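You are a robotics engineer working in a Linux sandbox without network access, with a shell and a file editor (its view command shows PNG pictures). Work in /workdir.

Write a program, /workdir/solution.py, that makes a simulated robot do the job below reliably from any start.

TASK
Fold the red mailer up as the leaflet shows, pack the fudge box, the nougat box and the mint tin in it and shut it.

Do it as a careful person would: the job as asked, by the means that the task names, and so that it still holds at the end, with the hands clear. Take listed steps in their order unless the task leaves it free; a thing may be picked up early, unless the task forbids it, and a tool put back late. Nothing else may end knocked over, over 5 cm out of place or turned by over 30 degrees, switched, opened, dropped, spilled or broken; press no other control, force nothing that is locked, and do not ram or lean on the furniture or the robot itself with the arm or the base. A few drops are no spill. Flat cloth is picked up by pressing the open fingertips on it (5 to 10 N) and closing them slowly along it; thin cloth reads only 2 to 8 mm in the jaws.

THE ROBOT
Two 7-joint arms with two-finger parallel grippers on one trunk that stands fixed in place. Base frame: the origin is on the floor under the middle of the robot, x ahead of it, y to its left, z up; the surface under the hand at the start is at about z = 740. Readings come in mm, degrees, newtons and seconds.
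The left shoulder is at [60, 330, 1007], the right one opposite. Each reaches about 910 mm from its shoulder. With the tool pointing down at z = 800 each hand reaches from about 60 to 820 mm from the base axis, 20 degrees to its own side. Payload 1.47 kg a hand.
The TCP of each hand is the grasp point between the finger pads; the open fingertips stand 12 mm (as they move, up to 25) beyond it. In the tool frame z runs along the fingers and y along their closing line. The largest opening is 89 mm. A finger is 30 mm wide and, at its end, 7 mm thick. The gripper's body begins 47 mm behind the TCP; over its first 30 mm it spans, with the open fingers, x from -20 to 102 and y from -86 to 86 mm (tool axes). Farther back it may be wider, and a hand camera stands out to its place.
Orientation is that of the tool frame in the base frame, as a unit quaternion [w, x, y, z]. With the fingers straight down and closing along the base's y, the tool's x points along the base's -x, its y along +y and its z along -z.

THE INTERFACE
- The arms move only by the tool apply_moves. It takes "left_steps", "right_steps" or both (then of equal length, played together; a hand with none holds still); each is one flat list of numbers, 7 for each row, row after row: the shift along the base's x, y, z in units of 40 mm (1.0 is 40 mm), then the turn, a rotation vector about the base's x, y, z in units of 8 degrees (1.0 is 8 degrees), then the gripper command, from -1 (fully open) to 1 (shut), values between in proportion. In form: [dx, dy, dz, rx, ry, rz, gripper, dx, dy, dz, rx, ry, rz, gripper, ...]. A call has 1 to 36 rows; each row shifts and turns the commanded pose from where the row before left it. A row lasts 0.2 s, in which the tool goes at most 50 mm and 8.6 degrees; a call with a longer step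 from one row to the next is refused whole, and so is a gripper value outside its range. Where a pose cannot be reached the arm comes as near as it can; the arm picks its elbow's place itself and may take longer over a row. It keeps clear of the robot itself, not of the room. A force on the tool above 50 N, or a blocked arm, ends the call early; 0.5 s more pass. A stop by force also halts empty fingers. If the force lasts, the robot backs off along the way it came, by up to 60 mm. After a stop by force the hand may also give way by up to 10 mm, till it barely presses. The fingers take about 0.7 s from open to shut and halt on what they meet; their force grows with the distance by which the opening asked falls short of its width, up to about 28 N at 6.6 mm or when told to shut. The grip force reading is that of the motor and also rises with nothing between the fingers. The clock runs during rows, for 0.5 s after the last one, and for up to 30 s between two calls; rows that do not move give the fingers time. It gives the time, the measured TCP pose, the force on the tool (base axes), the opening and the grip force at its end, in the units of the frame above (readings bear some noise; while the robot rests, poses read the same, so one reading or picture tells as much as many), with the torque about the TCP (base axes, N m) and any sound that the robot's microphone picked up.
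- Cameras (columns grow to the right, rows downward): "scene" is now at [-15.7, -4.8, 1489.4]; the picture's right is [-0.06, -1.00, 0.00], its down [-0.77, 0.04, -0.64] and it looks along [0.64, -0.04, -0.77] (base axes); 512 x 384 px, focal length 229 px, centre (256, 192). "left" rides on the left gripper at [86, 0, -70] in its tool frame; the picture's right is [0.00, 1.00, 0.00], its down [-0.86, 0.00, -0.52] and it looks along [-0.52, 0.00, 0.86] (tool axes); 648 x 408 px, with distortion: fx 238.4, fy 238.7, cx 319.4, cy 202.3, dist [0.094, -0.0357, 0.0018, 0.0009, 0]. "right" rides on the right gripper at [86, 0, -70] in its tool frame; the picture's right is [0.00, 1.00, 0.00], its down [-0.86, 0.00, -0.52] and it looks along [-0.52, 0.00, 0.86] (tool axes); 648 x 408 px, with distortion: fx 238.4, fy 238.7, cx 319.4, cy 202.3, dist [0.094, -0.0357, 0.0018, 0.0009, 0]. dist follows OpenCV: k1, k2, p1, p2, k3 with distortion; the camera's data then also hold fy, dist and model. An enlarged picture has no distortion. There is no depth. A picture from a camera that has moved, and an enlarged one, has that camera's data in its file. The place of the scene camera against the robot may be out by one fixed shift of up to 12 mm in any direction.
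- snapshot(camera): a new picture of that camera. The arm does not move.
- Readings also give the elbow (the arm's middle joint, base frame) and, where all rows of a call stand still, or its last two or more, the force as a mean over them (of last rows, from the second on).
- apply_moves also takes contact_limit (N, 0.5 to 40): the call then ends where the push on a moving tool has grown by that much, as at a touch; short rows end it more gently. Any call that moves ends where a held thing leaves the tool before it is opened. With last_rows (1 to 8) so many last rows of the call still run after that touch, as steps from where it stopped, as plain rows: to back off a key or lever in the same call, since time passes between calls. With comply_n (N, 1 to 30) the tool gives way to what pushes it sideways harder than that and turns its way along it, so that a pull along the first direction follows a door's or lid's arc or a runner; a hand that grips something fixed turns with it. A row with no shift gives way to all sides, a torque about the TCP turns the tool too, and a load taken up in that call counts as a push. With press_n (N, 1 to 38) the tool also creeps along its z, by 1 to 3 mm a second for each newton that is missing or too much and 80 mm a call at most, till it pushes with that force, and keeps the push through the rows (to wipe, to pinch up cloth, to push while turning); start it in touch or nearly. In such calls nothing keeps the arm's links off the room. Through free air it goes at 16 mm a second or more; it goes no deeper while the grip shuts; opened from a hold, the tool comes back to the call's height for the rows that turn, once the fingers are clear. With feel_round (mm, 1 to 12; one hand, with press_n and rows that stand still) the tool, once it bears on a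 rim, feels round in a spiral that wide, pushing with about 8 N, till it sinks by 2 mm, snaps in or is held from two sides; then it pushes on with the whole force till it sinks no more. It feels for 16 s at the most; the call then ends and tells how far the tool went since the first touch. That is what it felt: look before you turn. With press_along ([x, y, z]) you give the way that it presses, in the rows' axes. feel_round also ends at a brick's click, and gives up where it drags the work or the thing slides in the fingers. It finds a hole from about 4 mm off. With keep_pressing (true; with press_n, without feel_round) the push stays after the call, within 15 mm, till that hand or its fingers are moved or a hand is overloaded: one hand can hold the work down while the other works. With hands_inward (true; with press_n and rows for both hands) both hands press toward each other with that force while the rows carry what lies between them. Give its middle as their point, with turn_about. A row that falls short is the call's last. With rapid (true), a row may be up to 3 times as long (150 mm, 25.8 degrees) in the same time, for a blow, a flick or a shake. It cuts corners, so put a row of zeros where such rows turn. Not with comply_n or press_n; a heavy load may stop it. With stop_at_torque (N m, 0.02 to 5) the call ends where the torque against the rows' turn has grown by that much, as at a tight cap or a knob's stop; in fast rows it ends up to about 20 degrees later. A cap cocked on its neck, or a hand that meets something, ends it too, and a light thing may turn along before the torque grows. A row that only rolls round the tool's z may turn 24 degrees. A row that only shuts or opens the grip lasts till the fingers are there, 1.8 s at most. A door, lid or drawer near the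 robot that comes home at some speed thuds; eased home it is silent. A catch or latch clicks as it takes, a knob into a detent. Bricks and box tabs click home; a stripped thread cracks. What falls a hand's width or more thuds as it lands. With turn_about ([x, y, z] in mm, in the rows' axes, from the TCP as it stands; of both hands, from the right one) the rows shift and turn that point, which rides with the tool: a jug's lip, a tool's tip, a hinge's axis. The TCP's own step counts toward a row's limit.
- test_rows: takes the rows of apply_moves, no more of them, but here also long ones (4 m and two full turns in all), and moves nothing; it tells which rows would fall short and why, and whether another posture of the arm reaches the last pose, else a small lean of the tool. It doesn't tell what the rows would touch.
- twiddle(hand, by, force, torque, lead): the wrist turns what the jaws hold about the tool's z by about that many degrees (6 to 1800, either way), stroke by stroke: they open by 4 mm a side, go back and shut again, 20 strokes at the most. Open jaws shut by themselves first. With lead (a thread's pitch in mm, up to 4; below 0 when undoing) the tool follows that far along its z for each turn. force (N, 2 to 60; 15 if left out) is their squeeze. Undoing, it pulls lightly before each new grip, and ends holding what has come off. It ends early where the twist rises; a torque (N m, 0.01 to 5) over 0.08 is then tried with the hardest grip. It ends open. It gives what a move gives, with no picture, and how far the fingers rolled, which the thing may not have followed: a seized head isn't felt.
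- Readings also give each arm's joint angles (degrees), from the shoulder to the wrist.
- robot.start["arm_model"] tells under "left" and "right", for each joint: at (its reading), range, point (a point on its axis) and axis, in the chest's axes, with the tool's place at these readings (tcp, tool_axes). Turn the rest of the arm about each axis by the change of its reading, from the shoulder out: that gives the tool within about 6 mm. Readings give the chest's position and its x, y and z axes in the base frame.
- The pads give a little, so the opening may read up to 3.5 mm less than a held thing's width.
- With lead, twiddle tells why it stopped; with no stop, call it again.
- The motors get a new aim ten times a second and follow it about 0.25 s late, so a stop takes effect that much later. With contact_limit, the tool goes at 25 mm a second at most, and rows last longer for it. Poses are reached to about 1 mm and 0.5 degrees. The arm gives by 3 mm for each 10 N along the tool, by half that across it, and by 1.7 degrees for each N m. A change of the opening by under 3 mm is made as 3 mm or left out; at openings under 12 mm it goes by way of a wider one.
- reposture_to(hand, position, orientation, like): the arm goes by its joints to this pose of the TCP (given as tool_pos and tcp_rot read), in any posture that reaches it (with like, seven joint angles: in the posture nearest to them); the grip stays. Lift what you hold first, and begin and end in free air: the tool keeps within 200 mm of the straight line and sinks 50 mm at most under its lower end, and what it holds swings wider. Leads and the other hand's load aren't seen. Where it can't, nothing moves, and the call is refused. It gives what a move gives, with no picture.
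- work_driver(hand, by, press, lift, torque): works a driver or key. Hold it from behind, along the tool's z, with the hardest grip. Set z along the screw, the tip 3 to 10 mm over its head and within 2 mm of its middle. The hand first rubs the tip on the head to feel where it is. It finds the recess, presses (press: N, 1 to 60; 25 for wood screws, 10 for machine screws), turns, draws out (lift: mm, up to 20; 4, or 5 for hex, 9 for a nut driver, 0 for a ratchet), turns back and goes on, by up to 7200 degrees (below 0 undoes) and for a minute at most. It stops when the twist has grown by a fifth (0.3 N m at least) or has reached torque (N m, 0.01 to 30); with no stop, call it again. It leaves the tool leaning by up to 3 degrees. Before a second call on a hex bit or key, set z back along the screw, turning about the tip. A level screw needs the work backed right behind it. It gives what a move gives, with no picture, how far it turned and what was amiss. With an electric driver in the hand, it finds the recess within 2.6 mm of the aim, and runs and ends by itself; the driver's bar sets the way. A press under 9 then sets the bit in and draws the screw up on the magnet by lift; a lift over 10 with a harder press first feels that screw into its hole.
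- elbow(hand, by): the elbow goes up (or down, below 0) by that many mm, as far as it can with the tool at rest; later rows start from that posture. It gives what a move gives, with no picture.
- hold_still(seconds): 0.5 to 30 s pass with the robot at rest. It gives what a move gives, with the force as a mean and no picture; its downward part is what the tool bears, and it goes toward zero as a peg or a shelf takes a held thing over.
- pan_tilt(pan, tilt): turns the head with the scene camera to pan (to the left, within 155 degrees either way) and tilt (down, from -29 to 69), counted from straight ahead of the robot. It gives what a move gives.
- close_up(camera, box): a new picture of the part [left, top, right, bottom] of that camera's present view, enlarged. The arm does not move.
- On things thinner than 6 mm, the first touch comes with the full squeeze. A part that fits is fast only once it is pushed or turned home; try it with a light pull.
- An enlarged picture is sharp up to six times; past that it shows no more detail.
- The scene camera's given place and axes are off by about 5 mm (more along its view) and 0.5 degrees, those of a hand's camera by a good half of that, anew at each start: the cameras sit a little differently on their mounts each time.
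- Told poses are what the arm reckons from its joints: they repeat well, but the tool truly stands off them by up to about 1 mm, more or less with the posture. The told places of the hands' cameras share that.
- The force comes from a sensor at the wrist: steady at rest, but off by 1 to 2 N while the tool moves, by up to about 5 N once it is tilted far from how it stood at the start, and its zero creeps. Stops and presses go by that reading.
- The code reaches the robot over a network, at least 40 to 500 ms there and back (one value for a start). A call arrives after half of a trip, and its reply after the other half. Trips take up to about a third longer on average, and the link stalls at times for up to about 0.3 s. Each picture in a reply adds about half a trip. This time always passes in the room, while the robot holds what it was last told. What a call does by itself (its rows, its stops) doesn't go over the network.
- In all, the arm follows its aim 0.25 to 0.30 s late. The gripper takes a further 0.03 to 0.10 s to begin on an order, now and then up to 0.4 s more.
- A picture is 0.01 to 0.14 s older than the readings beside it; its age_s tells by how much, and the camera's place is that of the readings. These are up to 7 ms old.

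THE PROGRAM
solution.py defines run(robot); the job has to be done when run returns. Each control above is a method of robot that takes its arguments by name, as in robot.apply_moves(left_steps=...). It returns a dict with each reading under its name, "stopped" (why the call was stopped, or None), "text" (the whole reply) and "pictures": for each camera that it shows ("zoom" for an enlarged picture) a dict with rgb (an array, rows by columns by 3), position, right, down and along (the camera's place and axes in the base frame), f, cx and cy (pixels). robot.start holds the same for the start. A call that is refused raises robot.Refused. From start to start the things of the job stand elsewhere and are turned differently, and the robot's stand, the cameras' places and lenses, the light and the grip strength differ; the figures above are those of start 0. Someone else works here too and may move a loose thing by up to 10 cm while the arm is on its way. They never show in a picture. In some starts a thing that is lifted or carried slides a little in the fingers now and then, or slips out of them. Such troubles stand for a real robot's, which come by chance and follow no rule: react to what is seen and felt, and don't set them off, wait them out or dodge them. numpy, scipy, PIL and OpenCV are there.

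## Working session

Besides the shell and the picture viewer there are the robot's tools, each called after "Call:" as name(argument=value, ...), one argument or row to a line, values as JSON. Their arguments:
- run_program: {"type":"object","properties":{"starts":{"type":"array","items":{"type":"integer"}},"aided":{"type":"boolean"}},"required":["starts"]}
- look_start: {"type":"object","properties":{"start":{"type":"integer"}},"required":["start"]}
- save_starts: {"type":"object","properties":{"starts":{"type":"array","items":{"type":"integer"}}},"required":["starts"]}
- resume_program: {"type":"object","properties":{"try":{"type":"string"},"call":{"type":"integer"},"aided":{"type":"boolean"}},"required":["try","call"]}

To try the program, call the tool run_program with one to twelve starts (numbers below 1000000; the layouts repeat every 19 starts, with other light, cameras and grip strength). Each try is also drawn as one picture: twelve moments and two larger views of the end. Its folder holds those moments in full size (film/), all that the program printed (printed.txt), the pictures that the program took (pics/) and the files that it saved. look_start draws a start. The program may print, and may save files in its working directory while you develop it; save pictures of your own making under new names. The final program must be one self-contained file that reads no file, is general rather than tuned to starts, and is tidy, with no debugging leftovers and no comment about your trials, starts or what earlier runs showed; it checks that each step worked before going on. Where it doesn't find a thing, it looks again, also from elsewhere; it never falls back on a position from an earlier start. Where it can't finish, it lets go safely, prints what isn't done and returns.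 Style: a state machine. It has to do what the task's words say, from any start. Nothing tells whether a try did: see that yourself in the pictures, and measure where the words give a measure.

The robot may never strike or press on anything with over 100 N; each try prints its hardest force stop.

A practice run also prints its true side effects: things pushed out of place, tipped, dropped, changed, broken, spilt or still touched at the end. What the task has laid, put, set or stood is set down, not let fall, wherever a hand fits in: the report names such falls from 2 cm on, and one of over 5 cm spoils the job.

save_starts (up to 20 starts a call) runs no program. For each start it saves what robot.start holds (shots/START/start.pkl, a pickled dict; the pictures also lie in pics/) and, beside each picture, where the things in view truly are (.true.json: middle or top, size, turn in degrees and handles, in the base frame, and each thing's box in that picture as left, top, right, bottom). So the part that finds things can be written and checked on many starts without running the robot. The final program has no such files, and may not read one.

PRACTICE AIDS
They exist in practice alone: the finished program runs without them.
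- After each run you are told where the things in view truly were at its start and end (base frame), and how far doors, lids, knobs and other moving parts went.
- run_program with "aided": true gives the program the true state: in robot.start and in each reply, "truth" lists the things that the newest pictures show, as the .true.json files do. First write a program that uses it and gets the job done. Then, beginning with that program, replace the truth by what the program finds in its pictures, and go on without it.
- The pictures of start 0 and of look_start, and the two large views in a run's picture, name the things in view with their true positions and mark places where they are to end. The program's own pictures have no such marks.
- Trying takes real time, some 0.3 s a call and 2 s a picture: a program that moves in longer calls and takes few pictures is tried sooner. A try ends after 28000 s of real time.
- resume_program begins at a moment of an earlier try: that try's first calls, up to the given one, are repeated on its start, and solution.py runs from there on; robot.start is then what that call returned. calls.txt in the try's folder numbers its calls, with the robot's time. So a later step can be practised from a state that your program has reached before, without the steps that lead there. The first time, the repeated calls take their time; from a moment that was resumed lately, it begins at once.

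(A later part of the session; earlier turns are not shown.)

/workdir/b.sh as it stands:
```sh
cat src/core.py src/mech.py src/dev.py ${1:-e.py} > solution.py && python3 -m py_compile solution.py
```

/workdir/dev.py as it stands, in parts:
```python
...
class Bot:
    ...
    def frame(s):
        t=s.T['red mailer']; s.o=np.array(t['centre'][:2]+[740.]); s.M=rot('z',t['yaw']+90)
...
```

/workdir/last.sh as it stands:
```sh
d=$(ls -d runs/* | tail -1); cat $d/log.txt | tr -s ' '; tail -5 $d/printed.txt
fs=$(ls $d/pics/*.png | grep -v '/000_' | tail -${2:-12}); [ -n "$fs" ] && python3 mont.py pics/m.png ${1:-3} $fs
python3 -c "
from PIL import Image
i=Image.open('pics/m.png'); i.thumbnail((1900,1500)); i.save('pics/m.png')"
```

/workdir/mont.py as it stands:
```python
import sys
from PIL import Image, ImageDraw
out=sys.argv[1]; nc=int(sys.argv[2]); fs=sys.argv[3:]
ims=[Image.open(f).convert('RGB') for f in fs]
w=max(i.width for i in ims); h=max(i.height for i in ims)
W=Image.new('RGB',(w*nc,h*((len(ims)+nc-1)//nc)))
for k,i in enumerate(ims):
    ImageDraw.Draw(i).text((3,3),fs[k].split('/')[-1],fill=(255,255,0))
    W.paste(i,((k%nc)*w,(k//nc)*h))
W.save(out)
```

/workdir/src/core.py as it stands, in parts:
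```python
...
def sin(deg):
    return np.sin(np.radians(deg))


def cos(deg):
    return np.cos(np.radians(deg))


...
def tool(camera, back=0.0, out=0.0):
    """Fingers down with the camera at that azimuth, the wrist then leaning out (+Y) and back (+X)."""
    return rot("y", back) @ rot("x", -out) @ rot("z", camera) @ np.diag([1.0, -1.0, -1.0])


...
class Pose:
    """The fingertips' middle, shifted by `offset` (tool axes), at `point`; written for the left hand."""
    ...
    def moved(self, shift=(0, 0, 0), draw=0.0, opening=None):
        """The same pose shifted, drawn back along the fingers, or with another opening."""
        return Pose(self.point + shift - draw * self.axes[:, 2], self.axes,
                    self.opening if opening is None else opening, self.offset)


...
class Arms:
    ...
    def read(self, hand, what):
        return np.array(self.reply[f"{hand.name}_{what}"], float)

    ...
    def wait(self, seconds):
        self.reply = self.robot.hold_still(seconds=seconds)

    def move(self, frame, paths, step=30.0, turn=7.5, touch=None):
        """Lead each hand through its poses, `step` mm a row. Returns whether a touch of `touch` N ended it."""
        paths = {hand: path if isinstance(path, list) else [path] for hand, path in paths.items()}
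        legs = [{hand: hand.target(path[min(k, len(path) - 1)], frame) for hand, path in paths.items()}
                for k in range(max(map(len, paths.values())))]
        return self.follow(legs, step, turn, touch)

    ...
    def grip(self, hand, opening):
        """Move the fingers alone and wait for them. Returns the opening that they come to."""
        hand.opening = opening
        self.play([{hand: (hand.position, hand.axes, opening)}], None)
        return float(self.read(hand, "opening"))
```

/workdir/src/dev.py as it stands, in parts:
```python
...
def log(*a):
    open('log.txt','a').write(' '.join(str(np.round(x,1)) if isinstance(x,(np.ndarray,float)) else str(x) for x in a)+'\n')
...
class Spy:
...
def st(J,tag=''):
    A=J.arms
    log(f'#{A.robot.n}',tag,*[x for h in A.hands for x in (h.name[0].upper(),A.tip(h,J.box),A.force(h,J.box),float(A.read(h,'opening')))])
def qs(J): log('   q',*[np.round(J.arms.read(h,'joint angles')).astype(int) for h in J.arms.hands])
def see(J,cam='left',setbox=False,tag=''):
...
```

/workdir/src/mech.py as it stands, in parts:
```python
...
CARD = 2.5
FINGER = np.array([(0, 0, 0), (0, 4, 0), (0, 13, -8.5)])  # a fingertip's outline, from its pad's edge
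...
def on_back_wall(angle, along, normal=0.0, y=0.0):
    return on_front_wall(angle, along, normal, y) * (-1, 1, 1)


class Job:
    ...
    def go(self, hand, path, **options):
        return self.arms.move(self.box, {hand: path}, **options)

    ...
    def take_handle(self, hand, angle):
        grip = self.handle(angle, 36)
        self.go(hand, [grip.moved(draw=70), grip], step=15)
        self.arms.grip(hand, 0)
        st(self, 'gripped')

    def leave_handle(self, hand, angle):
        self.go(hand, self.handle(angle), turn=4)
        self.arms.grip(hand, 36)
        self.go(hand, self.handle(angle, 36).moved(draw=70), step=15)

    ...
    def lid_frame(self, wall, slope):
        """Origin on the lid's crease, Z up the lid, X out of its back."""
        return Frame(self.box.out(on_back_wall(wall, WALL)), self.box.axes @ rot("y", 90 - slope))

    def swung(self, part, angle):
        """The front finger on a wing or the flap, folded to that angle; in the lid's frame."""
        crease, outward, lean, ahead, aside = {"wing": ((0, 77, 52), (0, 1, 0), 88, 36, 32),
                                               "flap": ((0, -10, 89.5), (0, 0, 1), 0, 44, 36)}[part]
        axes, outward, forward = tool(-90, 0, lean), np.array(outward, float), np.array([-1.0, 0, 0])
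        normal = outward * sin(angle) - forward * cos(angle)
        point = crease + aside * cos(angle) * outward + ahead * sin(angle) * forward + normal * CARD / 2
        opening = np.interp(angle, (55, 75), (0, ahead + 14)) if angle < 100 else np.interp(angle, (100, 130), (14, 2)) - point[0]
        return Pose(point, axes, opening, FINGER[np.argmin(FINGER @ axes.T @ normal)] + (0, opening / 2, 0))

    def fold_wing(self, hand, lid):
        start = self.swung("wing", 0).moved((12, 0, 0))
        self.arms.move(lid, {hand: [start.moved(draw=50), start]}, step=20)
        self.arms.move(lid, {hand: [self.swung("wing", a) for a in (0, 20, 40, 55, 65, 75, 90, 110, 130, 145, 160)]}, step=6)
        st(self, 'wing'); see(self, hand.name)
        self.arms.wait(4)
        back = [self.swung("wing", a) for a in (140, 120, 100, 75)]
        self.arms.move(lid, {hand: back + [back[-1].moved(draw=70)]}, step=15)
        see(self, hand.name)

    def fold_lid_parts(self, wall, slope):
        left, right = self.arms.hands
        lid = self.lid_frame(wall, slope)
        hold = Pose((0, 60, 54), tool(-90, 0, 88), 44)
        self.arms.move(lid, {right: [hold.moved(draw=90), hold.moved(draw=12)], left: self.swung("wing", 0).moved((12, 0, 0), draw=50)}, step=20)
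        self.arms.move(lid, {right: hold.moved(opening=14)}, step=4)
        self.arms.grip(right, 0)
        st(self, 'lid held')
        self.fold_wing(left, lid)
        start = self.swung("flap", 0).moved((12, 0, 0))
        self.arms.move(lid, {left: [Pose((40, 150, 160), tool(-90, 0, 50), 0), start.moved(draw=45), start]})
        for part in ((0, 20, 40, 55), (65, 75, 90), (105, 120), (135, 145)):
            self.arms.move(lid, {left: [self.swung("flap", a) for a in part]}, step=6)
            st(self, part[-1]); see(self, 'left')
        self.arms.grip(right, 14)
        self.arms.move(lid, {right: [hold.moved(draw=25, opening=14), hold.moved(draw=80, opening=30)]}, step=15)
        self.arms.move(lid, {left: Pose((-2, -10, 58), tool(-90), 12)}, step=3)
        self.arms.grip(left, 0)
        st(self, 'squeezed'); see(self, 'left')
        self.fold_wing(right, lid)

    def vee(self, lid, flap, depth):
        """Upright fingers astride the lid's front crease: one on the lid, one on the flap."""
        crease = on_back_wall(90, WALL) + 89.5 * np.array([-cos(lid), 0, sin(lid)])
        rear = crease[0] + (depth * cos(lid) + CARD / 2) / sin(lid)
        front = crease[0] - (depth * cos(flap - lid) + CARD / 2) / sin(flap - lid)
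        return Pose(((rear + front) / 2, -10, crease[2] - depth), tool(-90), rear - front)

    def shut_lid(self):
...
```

```bash
cd /workdir && bash last.sh 5 20
```

```text
#1 see off [431. 0. 1.] -1.0 tilt 0 fw=91 lbe=89 llw=1 lwt=88 lid=13 rbe=89 rfe=89 riw=92 rlw=-0 row=90 rwt=87 tf=1
 q [ 96 -72 -107 128 12 50 -113] [ 87 -99 -102 130 -25 51 -86]
#5 lid held L [ 96.1 149.8 106.1] [-0.3 0.9 -0.1] 0.0 R [ 70. 60. 110.6] [0.3 0.6 0.8] 2.8
#7 wing L [ 63.3 47.1 107.6] [-0.6 2.9 0. ] 15.2 R [ 71.2 61.5 110.6] [0.2 2.2 0.5] 2.8
#8 see off [-1. -2. 2.] 0.0 tilt 1 lbe=89 liw=91 llw=156 low=90 lwt=88 lid=13 rbe=89 riw=92 rlw=0 rwt=87 tf=1
#11 see off [-2. -0. 2.] 0.0 tilt 1 bw=72 lbe=89 llw=91 lwt=88 lid=13 rbe=89 riw=92 rlw=-0 row=90 rwt=87 tf=1
#13 55 L [ 47.9 -9.3 170.6] [5.7 0.4 0.9] 0.0 R [ 65.8 58.2 110.6] [-5.4 0.1 0.5] 3.7
#14 see off [-8. -2.1 2. ] 3.0 tilt 0 bw=72 fw=91 lbe=89 llw=91 lwt=88 lid=14 rbe=89 riw=92 rlw=2 row=90 rwt=87 tf=48
#15 90 L [ 62.6 -11.1 150.3] [-0.7 0.7 4.8] 59.5 R [ 70. 60.3 110. ] [0.5 1. 0.7] 3.1
#16 see off [-5. -2.1 5. ] 1.0 tilt 4 bw=72 fw=91 lbe=89 llw=91 lwt=88 lid=16 rbe=89 riw=92 rlw=1 row=90 rwt=87 tf=71
#17 120 L [ 54.4 -11.8 132.4] [-1.6 1. 5.1] 48.0 R [ 70. 60.1 109.9] [1.7 1. 0.6] 2.8
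#18 see off [-5. -1.1 6. ] 0.0 tilt 5 bw=72 fw=91 lbe=89 llw=91 lwt=88 lid=17 rbe=89 riw=92 rlw=0 row=90 rwt=87 tf=88
#19 145 L [ 60.7 -12.2 125. ] [ 2.9 0.7 11.1] 32.9 R [ 69.4 60. 109.4] [-0.8 0.9 0. ] 3.1
#20 see off [-5. -0.1 5. ] 0.0 tilt 4 bw=72 fw=91 lbe=89 llw=91 lwt=88 lid=17 rbe=89 riw=92 rlw=-0 row=90 rwt=87 tf=92
#24 squeezed L [ 68.7 -11.3 117.5] [1.1 0. 6.6] 32.5 R [ 69.9 139.7 113.3] [0. 0.1 0.7] 29.4
#25 see off [-4. -0.1 12. ] 1.0 tilt 13 bw=72 fw=91 lbe=89 llw=91 lwt=88 lid=27 rbe=89 riw=92 rlw=-0 row=90 rwt=87 tf=74
#27 wing L [ 68.1 -10.3 113.5] [ 0.3 0.2 -0.1] 32.5 R [ 63.9 46.9 109.3] [0.4 0.4 0.5] 15.5
#28 see off [-68.5 87.8 34. ] -53.0 tilt 46 bw=72 fw=91 liw=92 llw=91 low=90 lwt=88 lid=15 rbe=89 riw=92 rlw=1 rwt=87 tf=47
#31 see off [-69.5 87.8 34. ] -52.0 tilt 46 bw=72 fw=91 liw=92 llw=91 lwt=88 lid=15 rbe=89 riw=92 rlw=1 row=90 rwt=87 tf=47
 q [ 168 -44 -116 95 -36 71 -31] [ 93 -100 -108 130 -14 44 -93]
#32 see off [-69.5 87.8 34. ] -52.0 tilt 46 bw=72 fw=91 liw=92 llw=91 lwt=88 lid=15 rbe=89 riw=92 rlw=1 row=90 rwt=87 tf=47
#33 right hand out of reach, approached as far as the arm can: row 12 (row 12: the arm would meet the robot's body; short by 13.0 mm and 2.0 degrees)
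TROUBLE a pose is out of reach
```

View /workdir/pics/m.png

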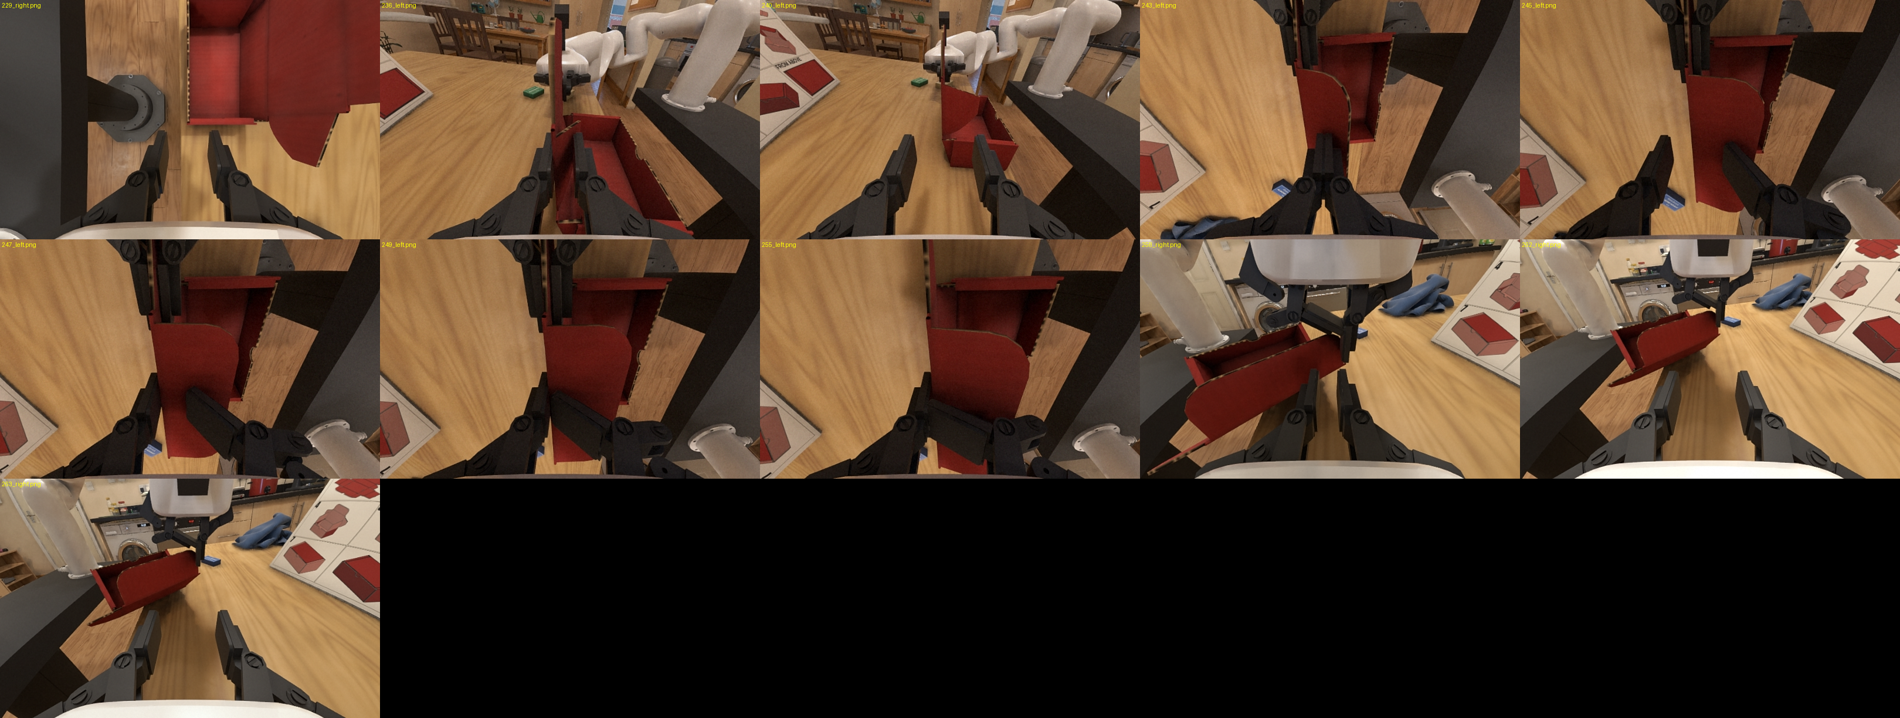

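```bash
cd /workdir && python3 - <<'EOF'
s=open('src/mech.py').read()
i=s.index('    def swung('); j=s.index('    def fold_wing(')
s=s[:i]+'''    def swung(self, part, angle, opening=None):
        """The front finger on a wing or the flap, folded to that angle; in the lid's frame.

        Unless the opening is given, the rear finger keeps behind the lid and backs it at the last.
        """
        crease, outward, lean, ahead, aside = {"wing": ((0, 77, 52), (0, 1, 0), 88, 36, 32),
                                               "flap": ((0, -10, 89.5), (0, 0, 1), 0, 40, 34)}[part]
        axes, outward, forward = tool(-90, 0, lean), np.array(outward, float), np.array([-1.0, 0, 0])
        normal = outward * sin(angle) - forward * cos(angle)
        point = crease + aside * cos(angle) * outward + ahead * sin(angle) * forward + normal * CARD / 2
        if opening is None:
            opening = ahead + 14.0 if angle < 100 else np.interp(angle, (100, 130), (14, 2)) - point[0]
        outline = FINGER if opening else np.vstack([FINGER, FINGER * (1, -1, 1)])
        return Pose(point, axes, opening, outline[np.argmin(outline @ axes.T @ normal)] + (0, opening / 2, 0))

'''+s[j:]
s=s.replace('''start = self.swung("wing", 0).moved((12, 0, 0))''','''start = self.swung("wing", 0, 0).moved((12, 0, 0))''')
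s=s.replace('''[self.swung("wing", a) for a in (0, 20, 40, 55, 65, 75, 90, 110, 130, 145, 160)]''','''[self.swung("wing", a, 0) for a in (0, 20, 40, 60)] + [self.swung("wing", a) for a in (75, 90, 110, 130, 145, 160)]''')
s=s.replace('''left: self.swung("wing", 0).moved''','''left: self.swung("wing", 0, 0).moved''')
s=s.replace('''start = self.swung("flap", 0).moved''','''start = self.swung("flap", 0, 0).moved''')
i=s.index('        for part in ((0, 20, 40, 55)'); j=s.index('        self.arms.grip(right, 14)')
s=s[:i]+'''        for part in ((0, 20, 40, 60, 80, 100), (120, 135), (150,)):
            self.arms.move(lid, {left: [self.swung("flap", a, 0) for a in part]}, step=6)
            st(self, part[-1]); see(self, 'left')
        self.arms.wait(4)
        self.arms.move(lid, {left: [self.swung("flap", a, 0) for a in (130, 110, 90, 70, 50)] + [self.swung("flap", 50)]}, step=12)
        see(self, 'left')
        for part in ((70, 90, 105, 120), (135, 145)):
            self.arms.move(lid, {left: [self.swung("flap", a) for a in part]}, step=6)
            st(self, part[-1]); see(self, 'left')
'''+s[j:]
open('src/mech.py','w').write(s)
EOF
bash b.sh
```

```text
(no output)
```

Call:
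resume_program(
  try="runs/024_start4",
  call=186,
  aided=true,
)

```text
start 4: the program ran to its end; ended at 408 s after 66 calls; force stops 0; side effects: gift box flap is still touched; picture: runs/028_start4/film.png
truly, at the start (base frame, mm): red mailer middle [467.0, -27.0, 741.0], turned -93.0 degrees; fudge box middle [488.0, -294.0, 750.0], turned -120.0 degrees; red mailer inside top [471.0, -28.0, 743.0], turned -93.0 degrees; nougat box middle [579.0, 291.0, 749.0], turned 122.0 degrees; mint tin middle [584.0, -289.0, 749.0], turned -118.0 degrees; red mailer left inner wall middle [476.0, 154.0, 741.0], turned to -0.0 degrees (shut 90.0, open 0.0); red mailer left wall top middle [474.0, 122.0, 741.0], turned to -0.0 degrees (shut 90.0, open 0.0); red mailer left outer wall middle [473.0, 90.0, 741.0], turned to -0.0 degrees (shut 90.0, open 0.0); red mailer left front ear middle [398.0, 81.0, 741.0], turned to -0.0 degrees (shut 90.0, open 0.0); red mailer right inner wall middle [458.0, -209.0, 741.0], turned to -0.0 degrees (shut 90.0, open 0.0); red mailer right wall top middle [460.0, -177.0, 741.0], turned to -0.0 degrees (shut 90.0, open 0.0); red mailer right outer wall middle [461.0, -145.0, 741.0], turned to -0.0 degrees (shut 90.0, open 0.0); red mailer right front ear middle [388.0, -129.0, 741.0], turned to -0.0 degrees (shut 90.0, open 0.0); red mailer left back ear middle [546.0, 74.0, 741.0], turned to 0.0 degrees (shut 90.0, open 0.0); red mailer right back ear middle [536.0, -136.0, 741.0], turned to 0.0 degrees (shut 90.0, open 0.0); red mailer front wall middle [392.0, -24.0, 741.0], turned to -0.0 degrees (shut 90.0, open 0.0)
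truly, at the end (base frame, mm): red mailer middle [329.0, 3.0, 740.0], turned -97.0 degrees; red mailer inside top [333.0, 2.0, 742.0], turned -97.0 degrees; nougat box middle [579.0, 291.0, 749.0], turned 122.0 degrees; mint tin middle [584.0, -289.0, 749.0], turned -118.0 degrees; red mailer tuck flap middle [368.0, -2.0, 889.0], turned to 87.5 degrees (shut 90.0, open 0.0); red mailer lid middle [393.0, -5.0, 843.0], turned to 15.4 degrees (shut 90.0, open 0.0); red mailer right lid wing middle [363.0, -87.0, 844.0], turned to 66.8 degrees (shut 90.0, open 0.0); red mailer back wall middle [384.0, -4.0, 771.0], turned to 70.3 degrees (shut 90.0, open 0.0); red mailer left lid wing middle [388.0, 87.0, 843.0], turned to 48.5 degrees (shut 90.0, open 0.0); red mailer right wall top middle [316.0, -81.0, 798.0], turned to 91.9 degrees (shut 90.0, open 0.0); red mailer right back ear middle [354.0, -86.0, 775.0], turned to 89.3 degrees (shut 90.0, open 0.0); red mailer right inner wall middle [318.0, -78.0, 770.0], turned to 87.4 degrees (shut 90.0, open 0.0); red mailer left wall top middle [336.0, 88.0, 798.0], turned to 87.8 degrees (shut 90.0, open 0.0); red mailer right outer wall middle [317.0, -85.0, 769.0], turned to 89.5 degrees (shut 90.0, open 0.0); red mailer left back ear middle [374.0, 83.0, 774.0], turned to 89.2 degrees (shut 90.0, open 0.0); red mailer front wall middle [282.0, 8.0, 766.0], turned to 90.5 degrees (shut 90.0, open 0.0)
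truly, parts that move: red mailer left inner wall turns from 90 (shut) to 0 (open) degrees: -0 at the start, -0 to 91.5 on the way, 91.5 at the end; red mailer left wall top turns from 90 (shut) to 0 (open) degrees: -0 at the start, -0 to 87.8 on the way, 87.8 at the end; red mailer left outer wall turns from 90 (shut) to 0 (open) degrees: -0 at the start, -0 to 89.5 on the way, 89.5 at the end; red mailer left front ear turns from 90 (shut) to 0 (open) degrees: -0 at the start, -0 to 89.4 on the way, 89.4 at the end; red mailer right inner wall turns from 90 (shut) to 0 (open) degrees: -0 at the start, -0 to 92.1 on the way, 87.4 at the end; red mailer right wall top turns from 90 (shut) to 0 (open) degrees: -0 at the start, -0 to 92.2 on the way, 91.9 at the end; red mailer right outer wall turns from 90 (shut) to 0 (open) degrees: -0 at the start, -0 to 90.4 on the way, 89.5 at the end; red mailer right front ear turns from 90 (shut) to 0 (open) degrees: -0 at the start, -0 to 89.4 on the way, 89.4 at the end
```

```bash
cd /workdir && bash last.sh 5 25
```

```text
#1 see off [431. 0. 1.] -1.0 tilt 0 fw=91 lbe=89 llw=1 lwt=88 lid=13 rbe=89 rfe=89 riw=92 rlw=-0 row=90 rwt=87 tf=1
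 q [ 96 -72 -107 128 12 50 -114] [ 86 -99 -102 130 -25 51 -86]
#5 lid held L [ 95.8 150.1 106.4] [-0.3 0.8 -0.1] 0.0 R [ 69.8 60.5 110.4] [0.3 0.6 0.9] 2.8
#7 STOP stopped in row 25 (left hand): the held thing left the tool; the commanded pose is now the
#8 wing L [ 65.8 49.8 107.5] [0.9 7. 0.1] 26.7 R [ 76.2 71.5 109.9] [-0.9 6.4 1.3] 3.1
#9 see off [ 3.2 -11.9 2. ] 1.0 tilt 1 lbe=89 liw=91 llw=88 low=90 lwt=88 lid=13 rbe=89 riw=92 rlw=2 rwt=87 tf=1
#12 see off [ 3.1 -6.9 3. ] 0.0 tilt 1 bw=72 llw=49 lwt=88 lid=13 rbe=89 rfe=89 riw=92 rlw=1 row=90 rwt=87 tf=1
#14 100 L [ 31. -10.6 147.5] [2.2 0.3 3. ] 0.0 R [ 72.8 66.3 109.1] [-2.5 -0.3 0.7] 3.1
#15 see off [-3.9 -8.1 6. ] 2.0 tilt 5 bw=72 fw=91 lbe=89 llw=49 lwt=88 lid=17 rbe=89 riw=92 rlw=2 row=90 rwt=87 tf=93
#16 135 L [ 27.9 -11.5 120.5] [0.2 0.5 2.9] 0.0 R [ 75.1 67.6 109.8] [-0.2 0.5 0.6] 3.1
#17 see off [ 0.1 -8. 6. ] 0.0 tilt 5 bw=72 fw=91 liw=92 llw=49 lwt=88 lid=17 rbe=89 riw=92 rlw=1 row=90 rwt=87 tf=126
#18 150 L [ 34.9 -11.2 112.8] [-2.3 0.6 2. ] 0.0 R [ 75.8 67.9 109.7] [2.4 0.3 0.4] 2.8
#19 see off [ 1.1 -7. 6. ] -1.0 tilt 5 bw=72 fw=91 lbe=89 llw=49 lwt=88 lid=17 rbe=89 riw=92 rlw=-0 row=90 rwt=87 tf=137
#22 see off [ 3.1 -5.9 3. ] -1.0 tilt 2 bw=72 fw=91 lbe=89 llw=49 lwt=88 lid=14 rbe=89 riw=92 rlw=-0 row=90 rwt=87 tf=80
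#23 120 L [ 57.7 -11.7 131.7] [1.1 0.2 2.1] 41.5 R [ 74.9 67.5 110.1] [-0.2 1. 0.5] 3.1
#24 see off [ 3.1 -5.9 3. ] 0.0 tilt 2 bw=72 fw=91 lbe=89 llw=49 lwt=88 lid=14 rbe=89 riw=92 rlw=-0 row=90 rwt=87 tf=112
#25 145 L [ 62.1 -11.3 123. ] [3.5 0.2 5.3] 26.4 R [ 73.5 66.9 109.7] [-2.9 1.4 0.7] 3.1
#26 see off [ 1.1 -7. 3. ] 0.0 tilt 2 bw=72 lbe=89 liw=92 llw=49 lwt=88 lid=14 rbe=89 riw=92 rlw=1 row=90 rwt=87 tf=134
#30 squeezed L [ 68.5 -11.8 115.6] [0.4 1. 3.3] 6.8 R [ 74.9 147.4 112.5] [ 0.3 -0. 0.6] 29.4
#31 see off [ 0.1 -6. 3. ] 0.0 tilt 2 bw=72 lbe=89 liw=92 llw=49 lwt=88 lid=16 rbe=89 riw=92 rlw=1 row=90 rwt=87 tf=172
#33 wing L [ 75.6 -1.2 113.6] [ 7.3 14.1 2.7] 6.8 R [ 67.3 60.2 108.2] [-6.9 15.4 0.8] 25.1
#34 see off [-0.1 4. 7. ] 1.0 tilt 7 bw=72 lbe=89 liw=92 llw=49 lwt=88 lid=20 rbe=89 riw=92 rlw=119 row=90 rwt=87 tf=172
#37 see off [-4.9 -6.1 5. ] 0.0 tilt 4 bw=72 fw=91 liw=92 llw=49 lwt=88 lid=16 rbe=89 riw=92 rlw=69 row=90 rwt=87 tf=172
 q [ 168 -45 -116 94 -37 72 -30] [ 92 -100 -108 129 -13 45 -93]
#38 see off [-4.9 -6.1 5. ] 0.0 tilt 4 bw=72 fw=91 liw=92 llw=49 lwt=88 lid=16 rbe=89 riw=92 rlw=69 row=90 rwt=87 tf=172
#40 held down L [ 72.6 -5.1 116. ] [-0.8 1.2 3. ] 6.8 R [ 2.9 88.7 73.9] [-0.7 1.6 9.9] 49.6
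#41 see off [3. 1.1 1. ] 0.0 tilt 0 bw=72 fw=91 lbe=89 llw=49 lwt=88 lid=12 rbe=90 riw=92 rlw=75 row=90 rwt=87 tf=172
#42 (90, 160, 30) L [ 42.7 -9.2 119.1] [3.6 2.8 0.5] 15.5 R [ 2.2 89.4 74.1] [-2.7 4. 10.6] 49.9
#43 see off [1. 1. 5.] 1.0 tilt 2 bw=72 fw=91 lbe=89 llw=49 lwt=88 lid=32 rbe=91 riw=92 rlw=73 row=90 rwt=87 tf=155
#44 (75, 145, 28) L [ 29.6 -6.8 122.3] [9.5 7.2 7.8] 21.1 R [ 0.9 89. 74.3] [-4.8 4.9 10.6] 50.5
#45 see off [-5.1 3.9 8. ] 5.0 tilt 4 bw=72 fw=91 liw=92 llw=49 lwt=88 lid=33 rbe=91 riw=89 rlw=73 row=90 rwt=90 tf=146
#46 (60, 135, 26) L [ 16.8 -4.3 117.6] [12.1 12.2 12. ] 27.3 R [ 1.2 91. 73.4] [-5.3 7.9 8.6] 50.8
#47 see off [-26.1 4.5 9. ] 14.0 tilt 5 bw=72 fw=91 lbe=89 llw=49 lwt=88 lid=33 rbe=89 riw=89 rlw=72 row=90 rwt=90 tf=147
#48 (42, 124, 25) L [ 0.2 -9.2 101.8] [10.2 5.2 12.4] 37.2 R [ 2. 90.1 73.9] [-3.9 5.6 9.3] 50.5
#49 see off [-42. -2.7 1. ] 16.0 tilt 0 bw=72 fw=91 lbe=89 llw=49 lwt=88 lid=33 rbe=89 riw=90 rlw=71 row=90 rwt=90 tf=145
#50 (32, 120, 23) L [-4.7 -9.4 90.4] [ 8.5 4.9 10.5] 43.7 R [ 1.9 89.6 73.8] [-3.7 4.5 9. ] 50.5
#51 see off [-49. -2.9 1. ] 19.0 tilt 0 bw=72 fw=90 lbe=89 llw=49 lwt=88 lid=32 rbe=89 riw=90 rlw=71 row=90 rwt=89 tf=147
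#52 (22, 112, 18) L [ -6.5 -10.4 82.2] [ 8.8 3.8 11. ] 52.1 R [ 2. 89.6 73.8] [-3.5 4.2 9. ] 50.5
#53 see off [-49. -2.9 1. ] 19.0 tilt 0 bw=72 fw=90 liw=92 llw=49 lwt=88 lid=32 rbe=89 riw=91 rlw=71 row=90 rwt=88 tf=139
#54 STOP stopped in row 3 (left hand): the held thing left the tool; the commanded pose is now the 
#56 70 L [-29.5 -11.1 75.9] [ 2.7 2.6 11.3] 75.3 R [ -0.8 151.6 91.1] [0.1 0.1 0.4] 49.3
#57 see off [-83.1 7.6 13. ] 0.0 tilt 15 bw=72 fw=90 liw=92 llw=48 lwt=88 lid=33 rbe=89 riw=91 rlw=69 row=90 rwt=88 tf=109
#58 63 L [-35.7 -11.7 75.8] [ 4.6 7.7 25.5] 75.3 R [ -0.9 151.5 91.2] [ 0.7 -0. 0.3] 49.3
#59 see off [-84.1 6.5 11. ] 0.0 tilt 13 bw=71 fw=90 liw=92 llw=48 lwt=88 lid=34 rbe=89 riw=89 rlw=68 row=90 rwt=90 tf=115
#60 56 L [-36.8 -12.3 75.4] [ 6.4 12.4 38.3] 75.3 R [ -1. 151.4 91.2] [ 0.4 -0. 0.6] 49.3
#61 see off [-84.1 6.5 11. ] 0.0 tilt 12 bw=71 fw=90 liw=92 llw=48 lwt=88 lid=36 rbe=89 riw=87 rlw=67 row=90 rwt=92 tf=115
#63 see off [-98.2 8.3 0. ] -7.0 tilt 3 bw=70 fw=90 liw=92 llw=48 lwt=88 lid=15 rbe=89 riw=87 rlw=67 row=90 rwt=92 tf=88
#64 see off [-97.1 7.3 0. ] -6.0 tilt 3 bw=70 fw=90 liw=92 llw=48 lwt=88 lid=15 rbe=89 riw=87 rlw=67 row=90 rwt=92 tf=88
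#66 see off [-97.1 7.3 0. ] -6.0 tilt 3 bw=70 fw=90 lbe=89 llw=48 lwt=88 lid=15 rbe=89 riw=87 rlw=67 row=90 rwt=92 tf=88
```

View /workdir/pics/m.png

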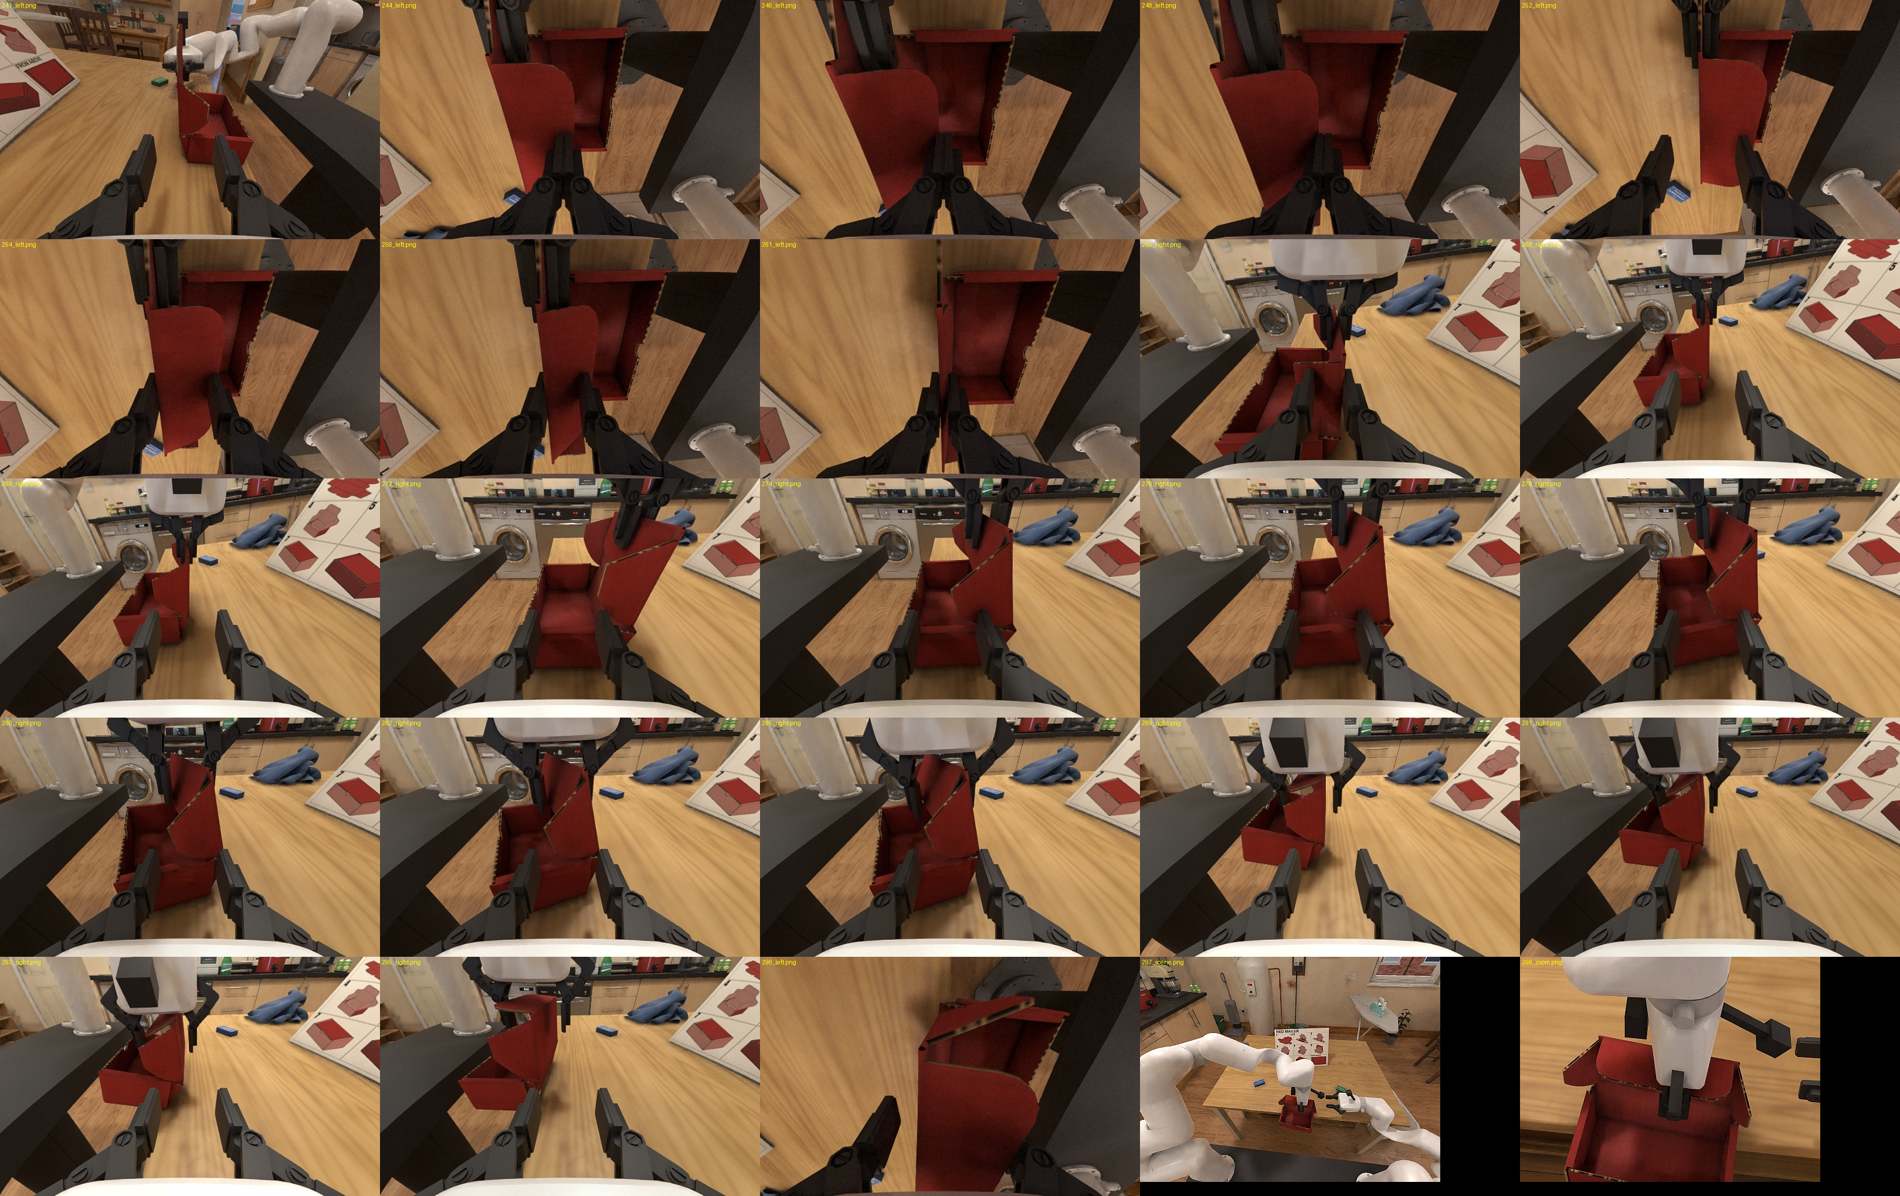

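```bash
cd /workdir
python3 - <<'EOF'
s=open('src/mech.py').read()
i=s.index('    def fold_wing('); j=s.index('    def vee(')
s=s[:i]+'''    def fold_over(self, hand, lid, part, last):
        """Crease a wing or the flap with shut fingers, then fold it on to `last` between the open ones."""
        start = self.swung(part, 0, 0).moved((12, 0, 0))
        self.arms.move(lid, {hand: [start.moved(draw=50), start]}, step=20)
        self.arms.move(lid, {hand: [self.swung(part, a, 0) for a in range(0, 141, 20)]}, step=7)
        st(self, part + ' creased')
        self.arms.move(lid, {hand: [self.swung(part, a, 0) for a in (115, 90, 65, 40)] + [self.swung(part, 40)]}, step=12)
        self.arms.grip(hand, hand.opening)
        see(self, hand.name)
        self.arms.move(lid, {hand: [self.swung(part, a) for a in (60, 80, 100, 115, 130, 145, last)]}, step=6)
        st(self, part); see(self, hand.name)

    def fold_wing(self, hand, lid):
        self.fold_over(hand, lid, "wing", 165)
        self.arms.wait(4)
        back = [self.swung("wing", a) for a in (140, 120, 100, 75)]
        self.arms.move(lid, {hand: back + [back[-1].moved(draw=70)]}, step=12)
        see(self, hand.name)

    def fold_lid_parts(self, wall, slope):
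        left, right = self.arms.hands
        lid = self.lid_frame(wall, slope)
        hold = Pose((0, 60, 54), tool(-90, 0, 88), 44)
        self.arms.move(lid, {right: [hold.moved(draw=90), hold.moved(draw=12)], left: self.swung("wing", 0, 0).moved((12, 0, 0), draw=50)}, step=20)
        self.arms.move(lid, {right: hold.moved(opening=14)}, step=4)
        self.arms.grip(right, 0)
        st(self, 'lid held')
        self.fold_wing(left, lid)
        self.arms.move(lid, {left: Pose((40, 150, 160), tool(-90, 0, 50), 0)})
        self.fold_over(left, lid, "flap", 147)
        self.arms.grip(right, 14)
        self.arms.move(lid, {right: [hold.moved(draw=25, opening=14), hold.moved(draw=80, opening=30)]}, step=15)
        self.arms.move(lid, {left: Pose((-2, -10, 58), tool(-90), 12)}, step=3)
        self.arms.grip(left, 0)
        st(self, 'squeezed'); see(self, 'left')
        self.fold_wing(right, lid)

    def right_back_wall(self):
        left, right = self.arms.hands
        def push(angle):
            return Pose(on_back_wall(angle, 48, -CARD / 2), tool(0, 28), 0, (-15, 0, 0))
        self.take_handle(right, 90)
        self.go(left, [Pose((130, 120, 130), tool(-45, 15, 15), 0), push(62).moved((15, 0, 30)), push(62)])
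        for a in (75, 82, 90, 96):
            self.go(left, push(a), step=3)
            st(self, a); see(self, 'right')
        self.go(left, [push(62), push(62).moved((15, 0, 30)), Pose((130, 150, 130), tool(-60, 10, 35), 0)], step=15)
        see(self, 'right')
        self.leave_handle(right, 90)

'''+s[j:]
open('src/mech.py','w').write(s)
EOF
cat > e.py <<'EOF'
def run(robot):
    try: main(robot)
    except Trouble as e: log('TROUBLE',e)
def main(robot):
    J=Job(Spy(robot)); A=J.arms; T=A.robot.T; L,R=A.left,A.right
    see(J,'right',setbox=True)
    J.right_back_wall()
    A.move(J.box,{R:Pose((60,200,130),tool(-90,0,80),44),L:Pose((60,200,130),tool(-90,0,80),44)}); qs(J)
    see(J,'scene',setbox=True); see(J,'left'); see(J,'right')
    bw=T['red mailer back wall']['now']; lid=T['red mailer lid']['now']
    J.fold_lid_parts(bw,bw+lid); qs(J)
    see(J,'right',setbox=True)
    J.shut_lid()
    see(J,'scene')
EOF
bash b.sh
```

```text
(no output)
```

Call:
resume_program(
  try="runs/024_start4",
  call=186,
  aided=true,
)

```text
start 4: the program ran to its end; ended at 322 s after 4 calls; force stops 0; side effects: gift box front is still touched; picture: runs/029_start4/film.png
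truly, at the start (base frame, mm): red mailer middle [467.0, -27.0, 741.0], turned -93.0 degrees; fudge box middle [488.0, -294.0, 750.0], turned -120.0 degrees; red mailer inside top [471.0, -28.0, 743.0], turned -93.0 degrees; nougat box middle [579.0, 291.0, 749.0], turned 122.0 degrees; mint tin middle [584.0, -289.0, 749.0], turned -118.0 degrees; red mailer left inner wall middle [476.0, 154.0, 741.0], turned to -0.0 degrees (shut 90.0, open 0.0); red mailer left wall top middle [474.0, 122.0, 741.0], turned to -0.0 degrees (shut 90.0, open 0.0); red mailer left outer wall middle [473.0, 90.0, 741.0], turned to -0.0 degrees (shut 90.0, open 0.0); red mailer left front ear middle [398.0, 81.0, 741.0], turned to -0.0 degrees (shut 90.0, open 0.0); red mailer right inner wall middle [458.0, -209.0, 741.0], turned to -0.0 degrees (shut 90.0, open 0.0); red mailer right wall top middle [460.0, -177.0, 741.0], turned to -0.0 degrees (shut 90.0, open 0.0); red mailer right outer wall middle [461.0, -145.0, 741.0], turned to -0.0 degrees (shut 90.0, open 0.0); red mailer right front ear middle [388.0, -129.0, 741.0], turned to -0.0 degrees (shut 90.0, open 0.0); red mailer left back ear middle [546.0, 74.0, 741.0], turned to 0.0 degrees (shut 90.0, open 0.0); red mailer right back ear middle [536.0, -136.0, 741.0], turned to 0.0 degrees (shut 90.0, open 0.0); red mailer front wall middle [392.0, -24.0, 741.0], turned to -0.0 degrees (shut 90.0, open 0.0)
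truly, at the end (base frame, mm): red mailer middle [431.0, -1.0, 742.0], turned -91.0 degrees; red mailer inside top [435.0, -1.0, 743.0], turned -91.0 degrees; nougat box middle [579.0, 291.0, 749.0], turned 122.0 degrees; red mailer right front ear middle [403.0, -85.0, 769.0], turned to 89.4 degrees (shut 90.0, open 0.0); red mailer lid middle [499.0, -2.0, 842.0], turned to 13.1 degrees (shut 90.0, open 0.0); red mailer front wall middle [385.0, 0.0, 770.0], turned to 90.4 degrees (shut 90.0, open 0.0); red mailer right inner wall middle [429.0, -82.0, 772.0], turned to 92.1 degrees (shut 90.0, open 0.0); red mailer right wall top middle [429.0, -86.0, 800.0], turned to 87.2 degrees (shut 90.0, open 0.0); red mailer right outer wall middle [429.0, -89.0, 771.0], turned to 89.5 degrees (shut 90.0, open 0.0); red mailer back wall middle [486.0, -2.0, 770.0], turned to 71.9 degrees (shut 90.0, open 0.0); red mailer tuck flap middle [504.0, -2.0, 912.0], turned to 1.3 degrees (shut 90.0, open 0.0); red mailer right back ear middle [465.0, -87.0, 774.0], turned to 89.3 degrees (shut 90.0, open 0.0); red mailer left lid wing middle [500.0, 96.0, 842.0], turned to 1.2 degrees (shut 90.0, open 0.0); red mailer right lid wing middle [497.0, -100.0, 842.0], turned to -0.0 degrees (shut 90.0, open 0.0); red mailer left back ear middle [468.0, 84.0, 774.0], turned to 89.2 degrees (shut 90.0, open 0.0); red mailer left wall top middle [432.0, 84.0, 800.0], turned to 87.8 degrees (shut 90.0, open 0.0)
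truly, parts that move: red mailer left inner wall turns from 90 (shut) to 0 (open) degrees: -0 at the start, -0 to 91.4 on the way, 91.4 at the end; red mailer left wall top turns from 90 (shut) to 0 (open) degrees: -0 at the start, -0 to 87.8 on the way, 87.8 at the end; red mailer left outer wall turns from 90 (shut) to 0 (open) degrees: -0 at the start, -0 to -0 on the way, -0 at the end; red mailer left front ear turns from 90 (shut) to 0 (open) degrees: -0 at the start, -0 to 89.4 on the way, 89.4 at the end; red mailer right inner wall turns from 90 (shut) to 0 (open) degrees: -0 at the start, -0 to 92.1 on the way, 92.1 at the end; red mailer right wall top turns from 90 (shut) to 0 (open) degrees: -0 at the start, -0 to 87.2 on the way, 87.2 at the end; red mailer right outer wall turns from 90 (shut) to 0 (open) degrees: -0 at the start, -0 to 89.5 on the way, 89.5 at the end; red mailer right front ear turns from 90 (shut) to 0 (open) degrees: -0 at the start, -0 to 89.4 on the way, 89.4 at the end
```

```bash
cd /workdir && bash last.sh 6 36
```

```text
#1 see off [431. 0. 1.] -1.0 tilt 0 fw=91 lbe=89 llw=1 lwt=88 lid=13 rbe=89 rfe=89 riw=92 rlw=-0 row=90 rwt=87 tf=1
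#3 gripped L [ 86.3 198.7 98.7] [-0. 0.6 0. ] 0.0 R [-46.1 40.2 28. ] [-0.5 0.3 0.7] 2.8
#4 left hand out of reach, approached as far as the arm can: row 16 (row 16: joint 1 at its end (1 is at the shoulder); short by 11.0 mm and 4.0 degrees)
TROUBLE a pose is out of reach
```

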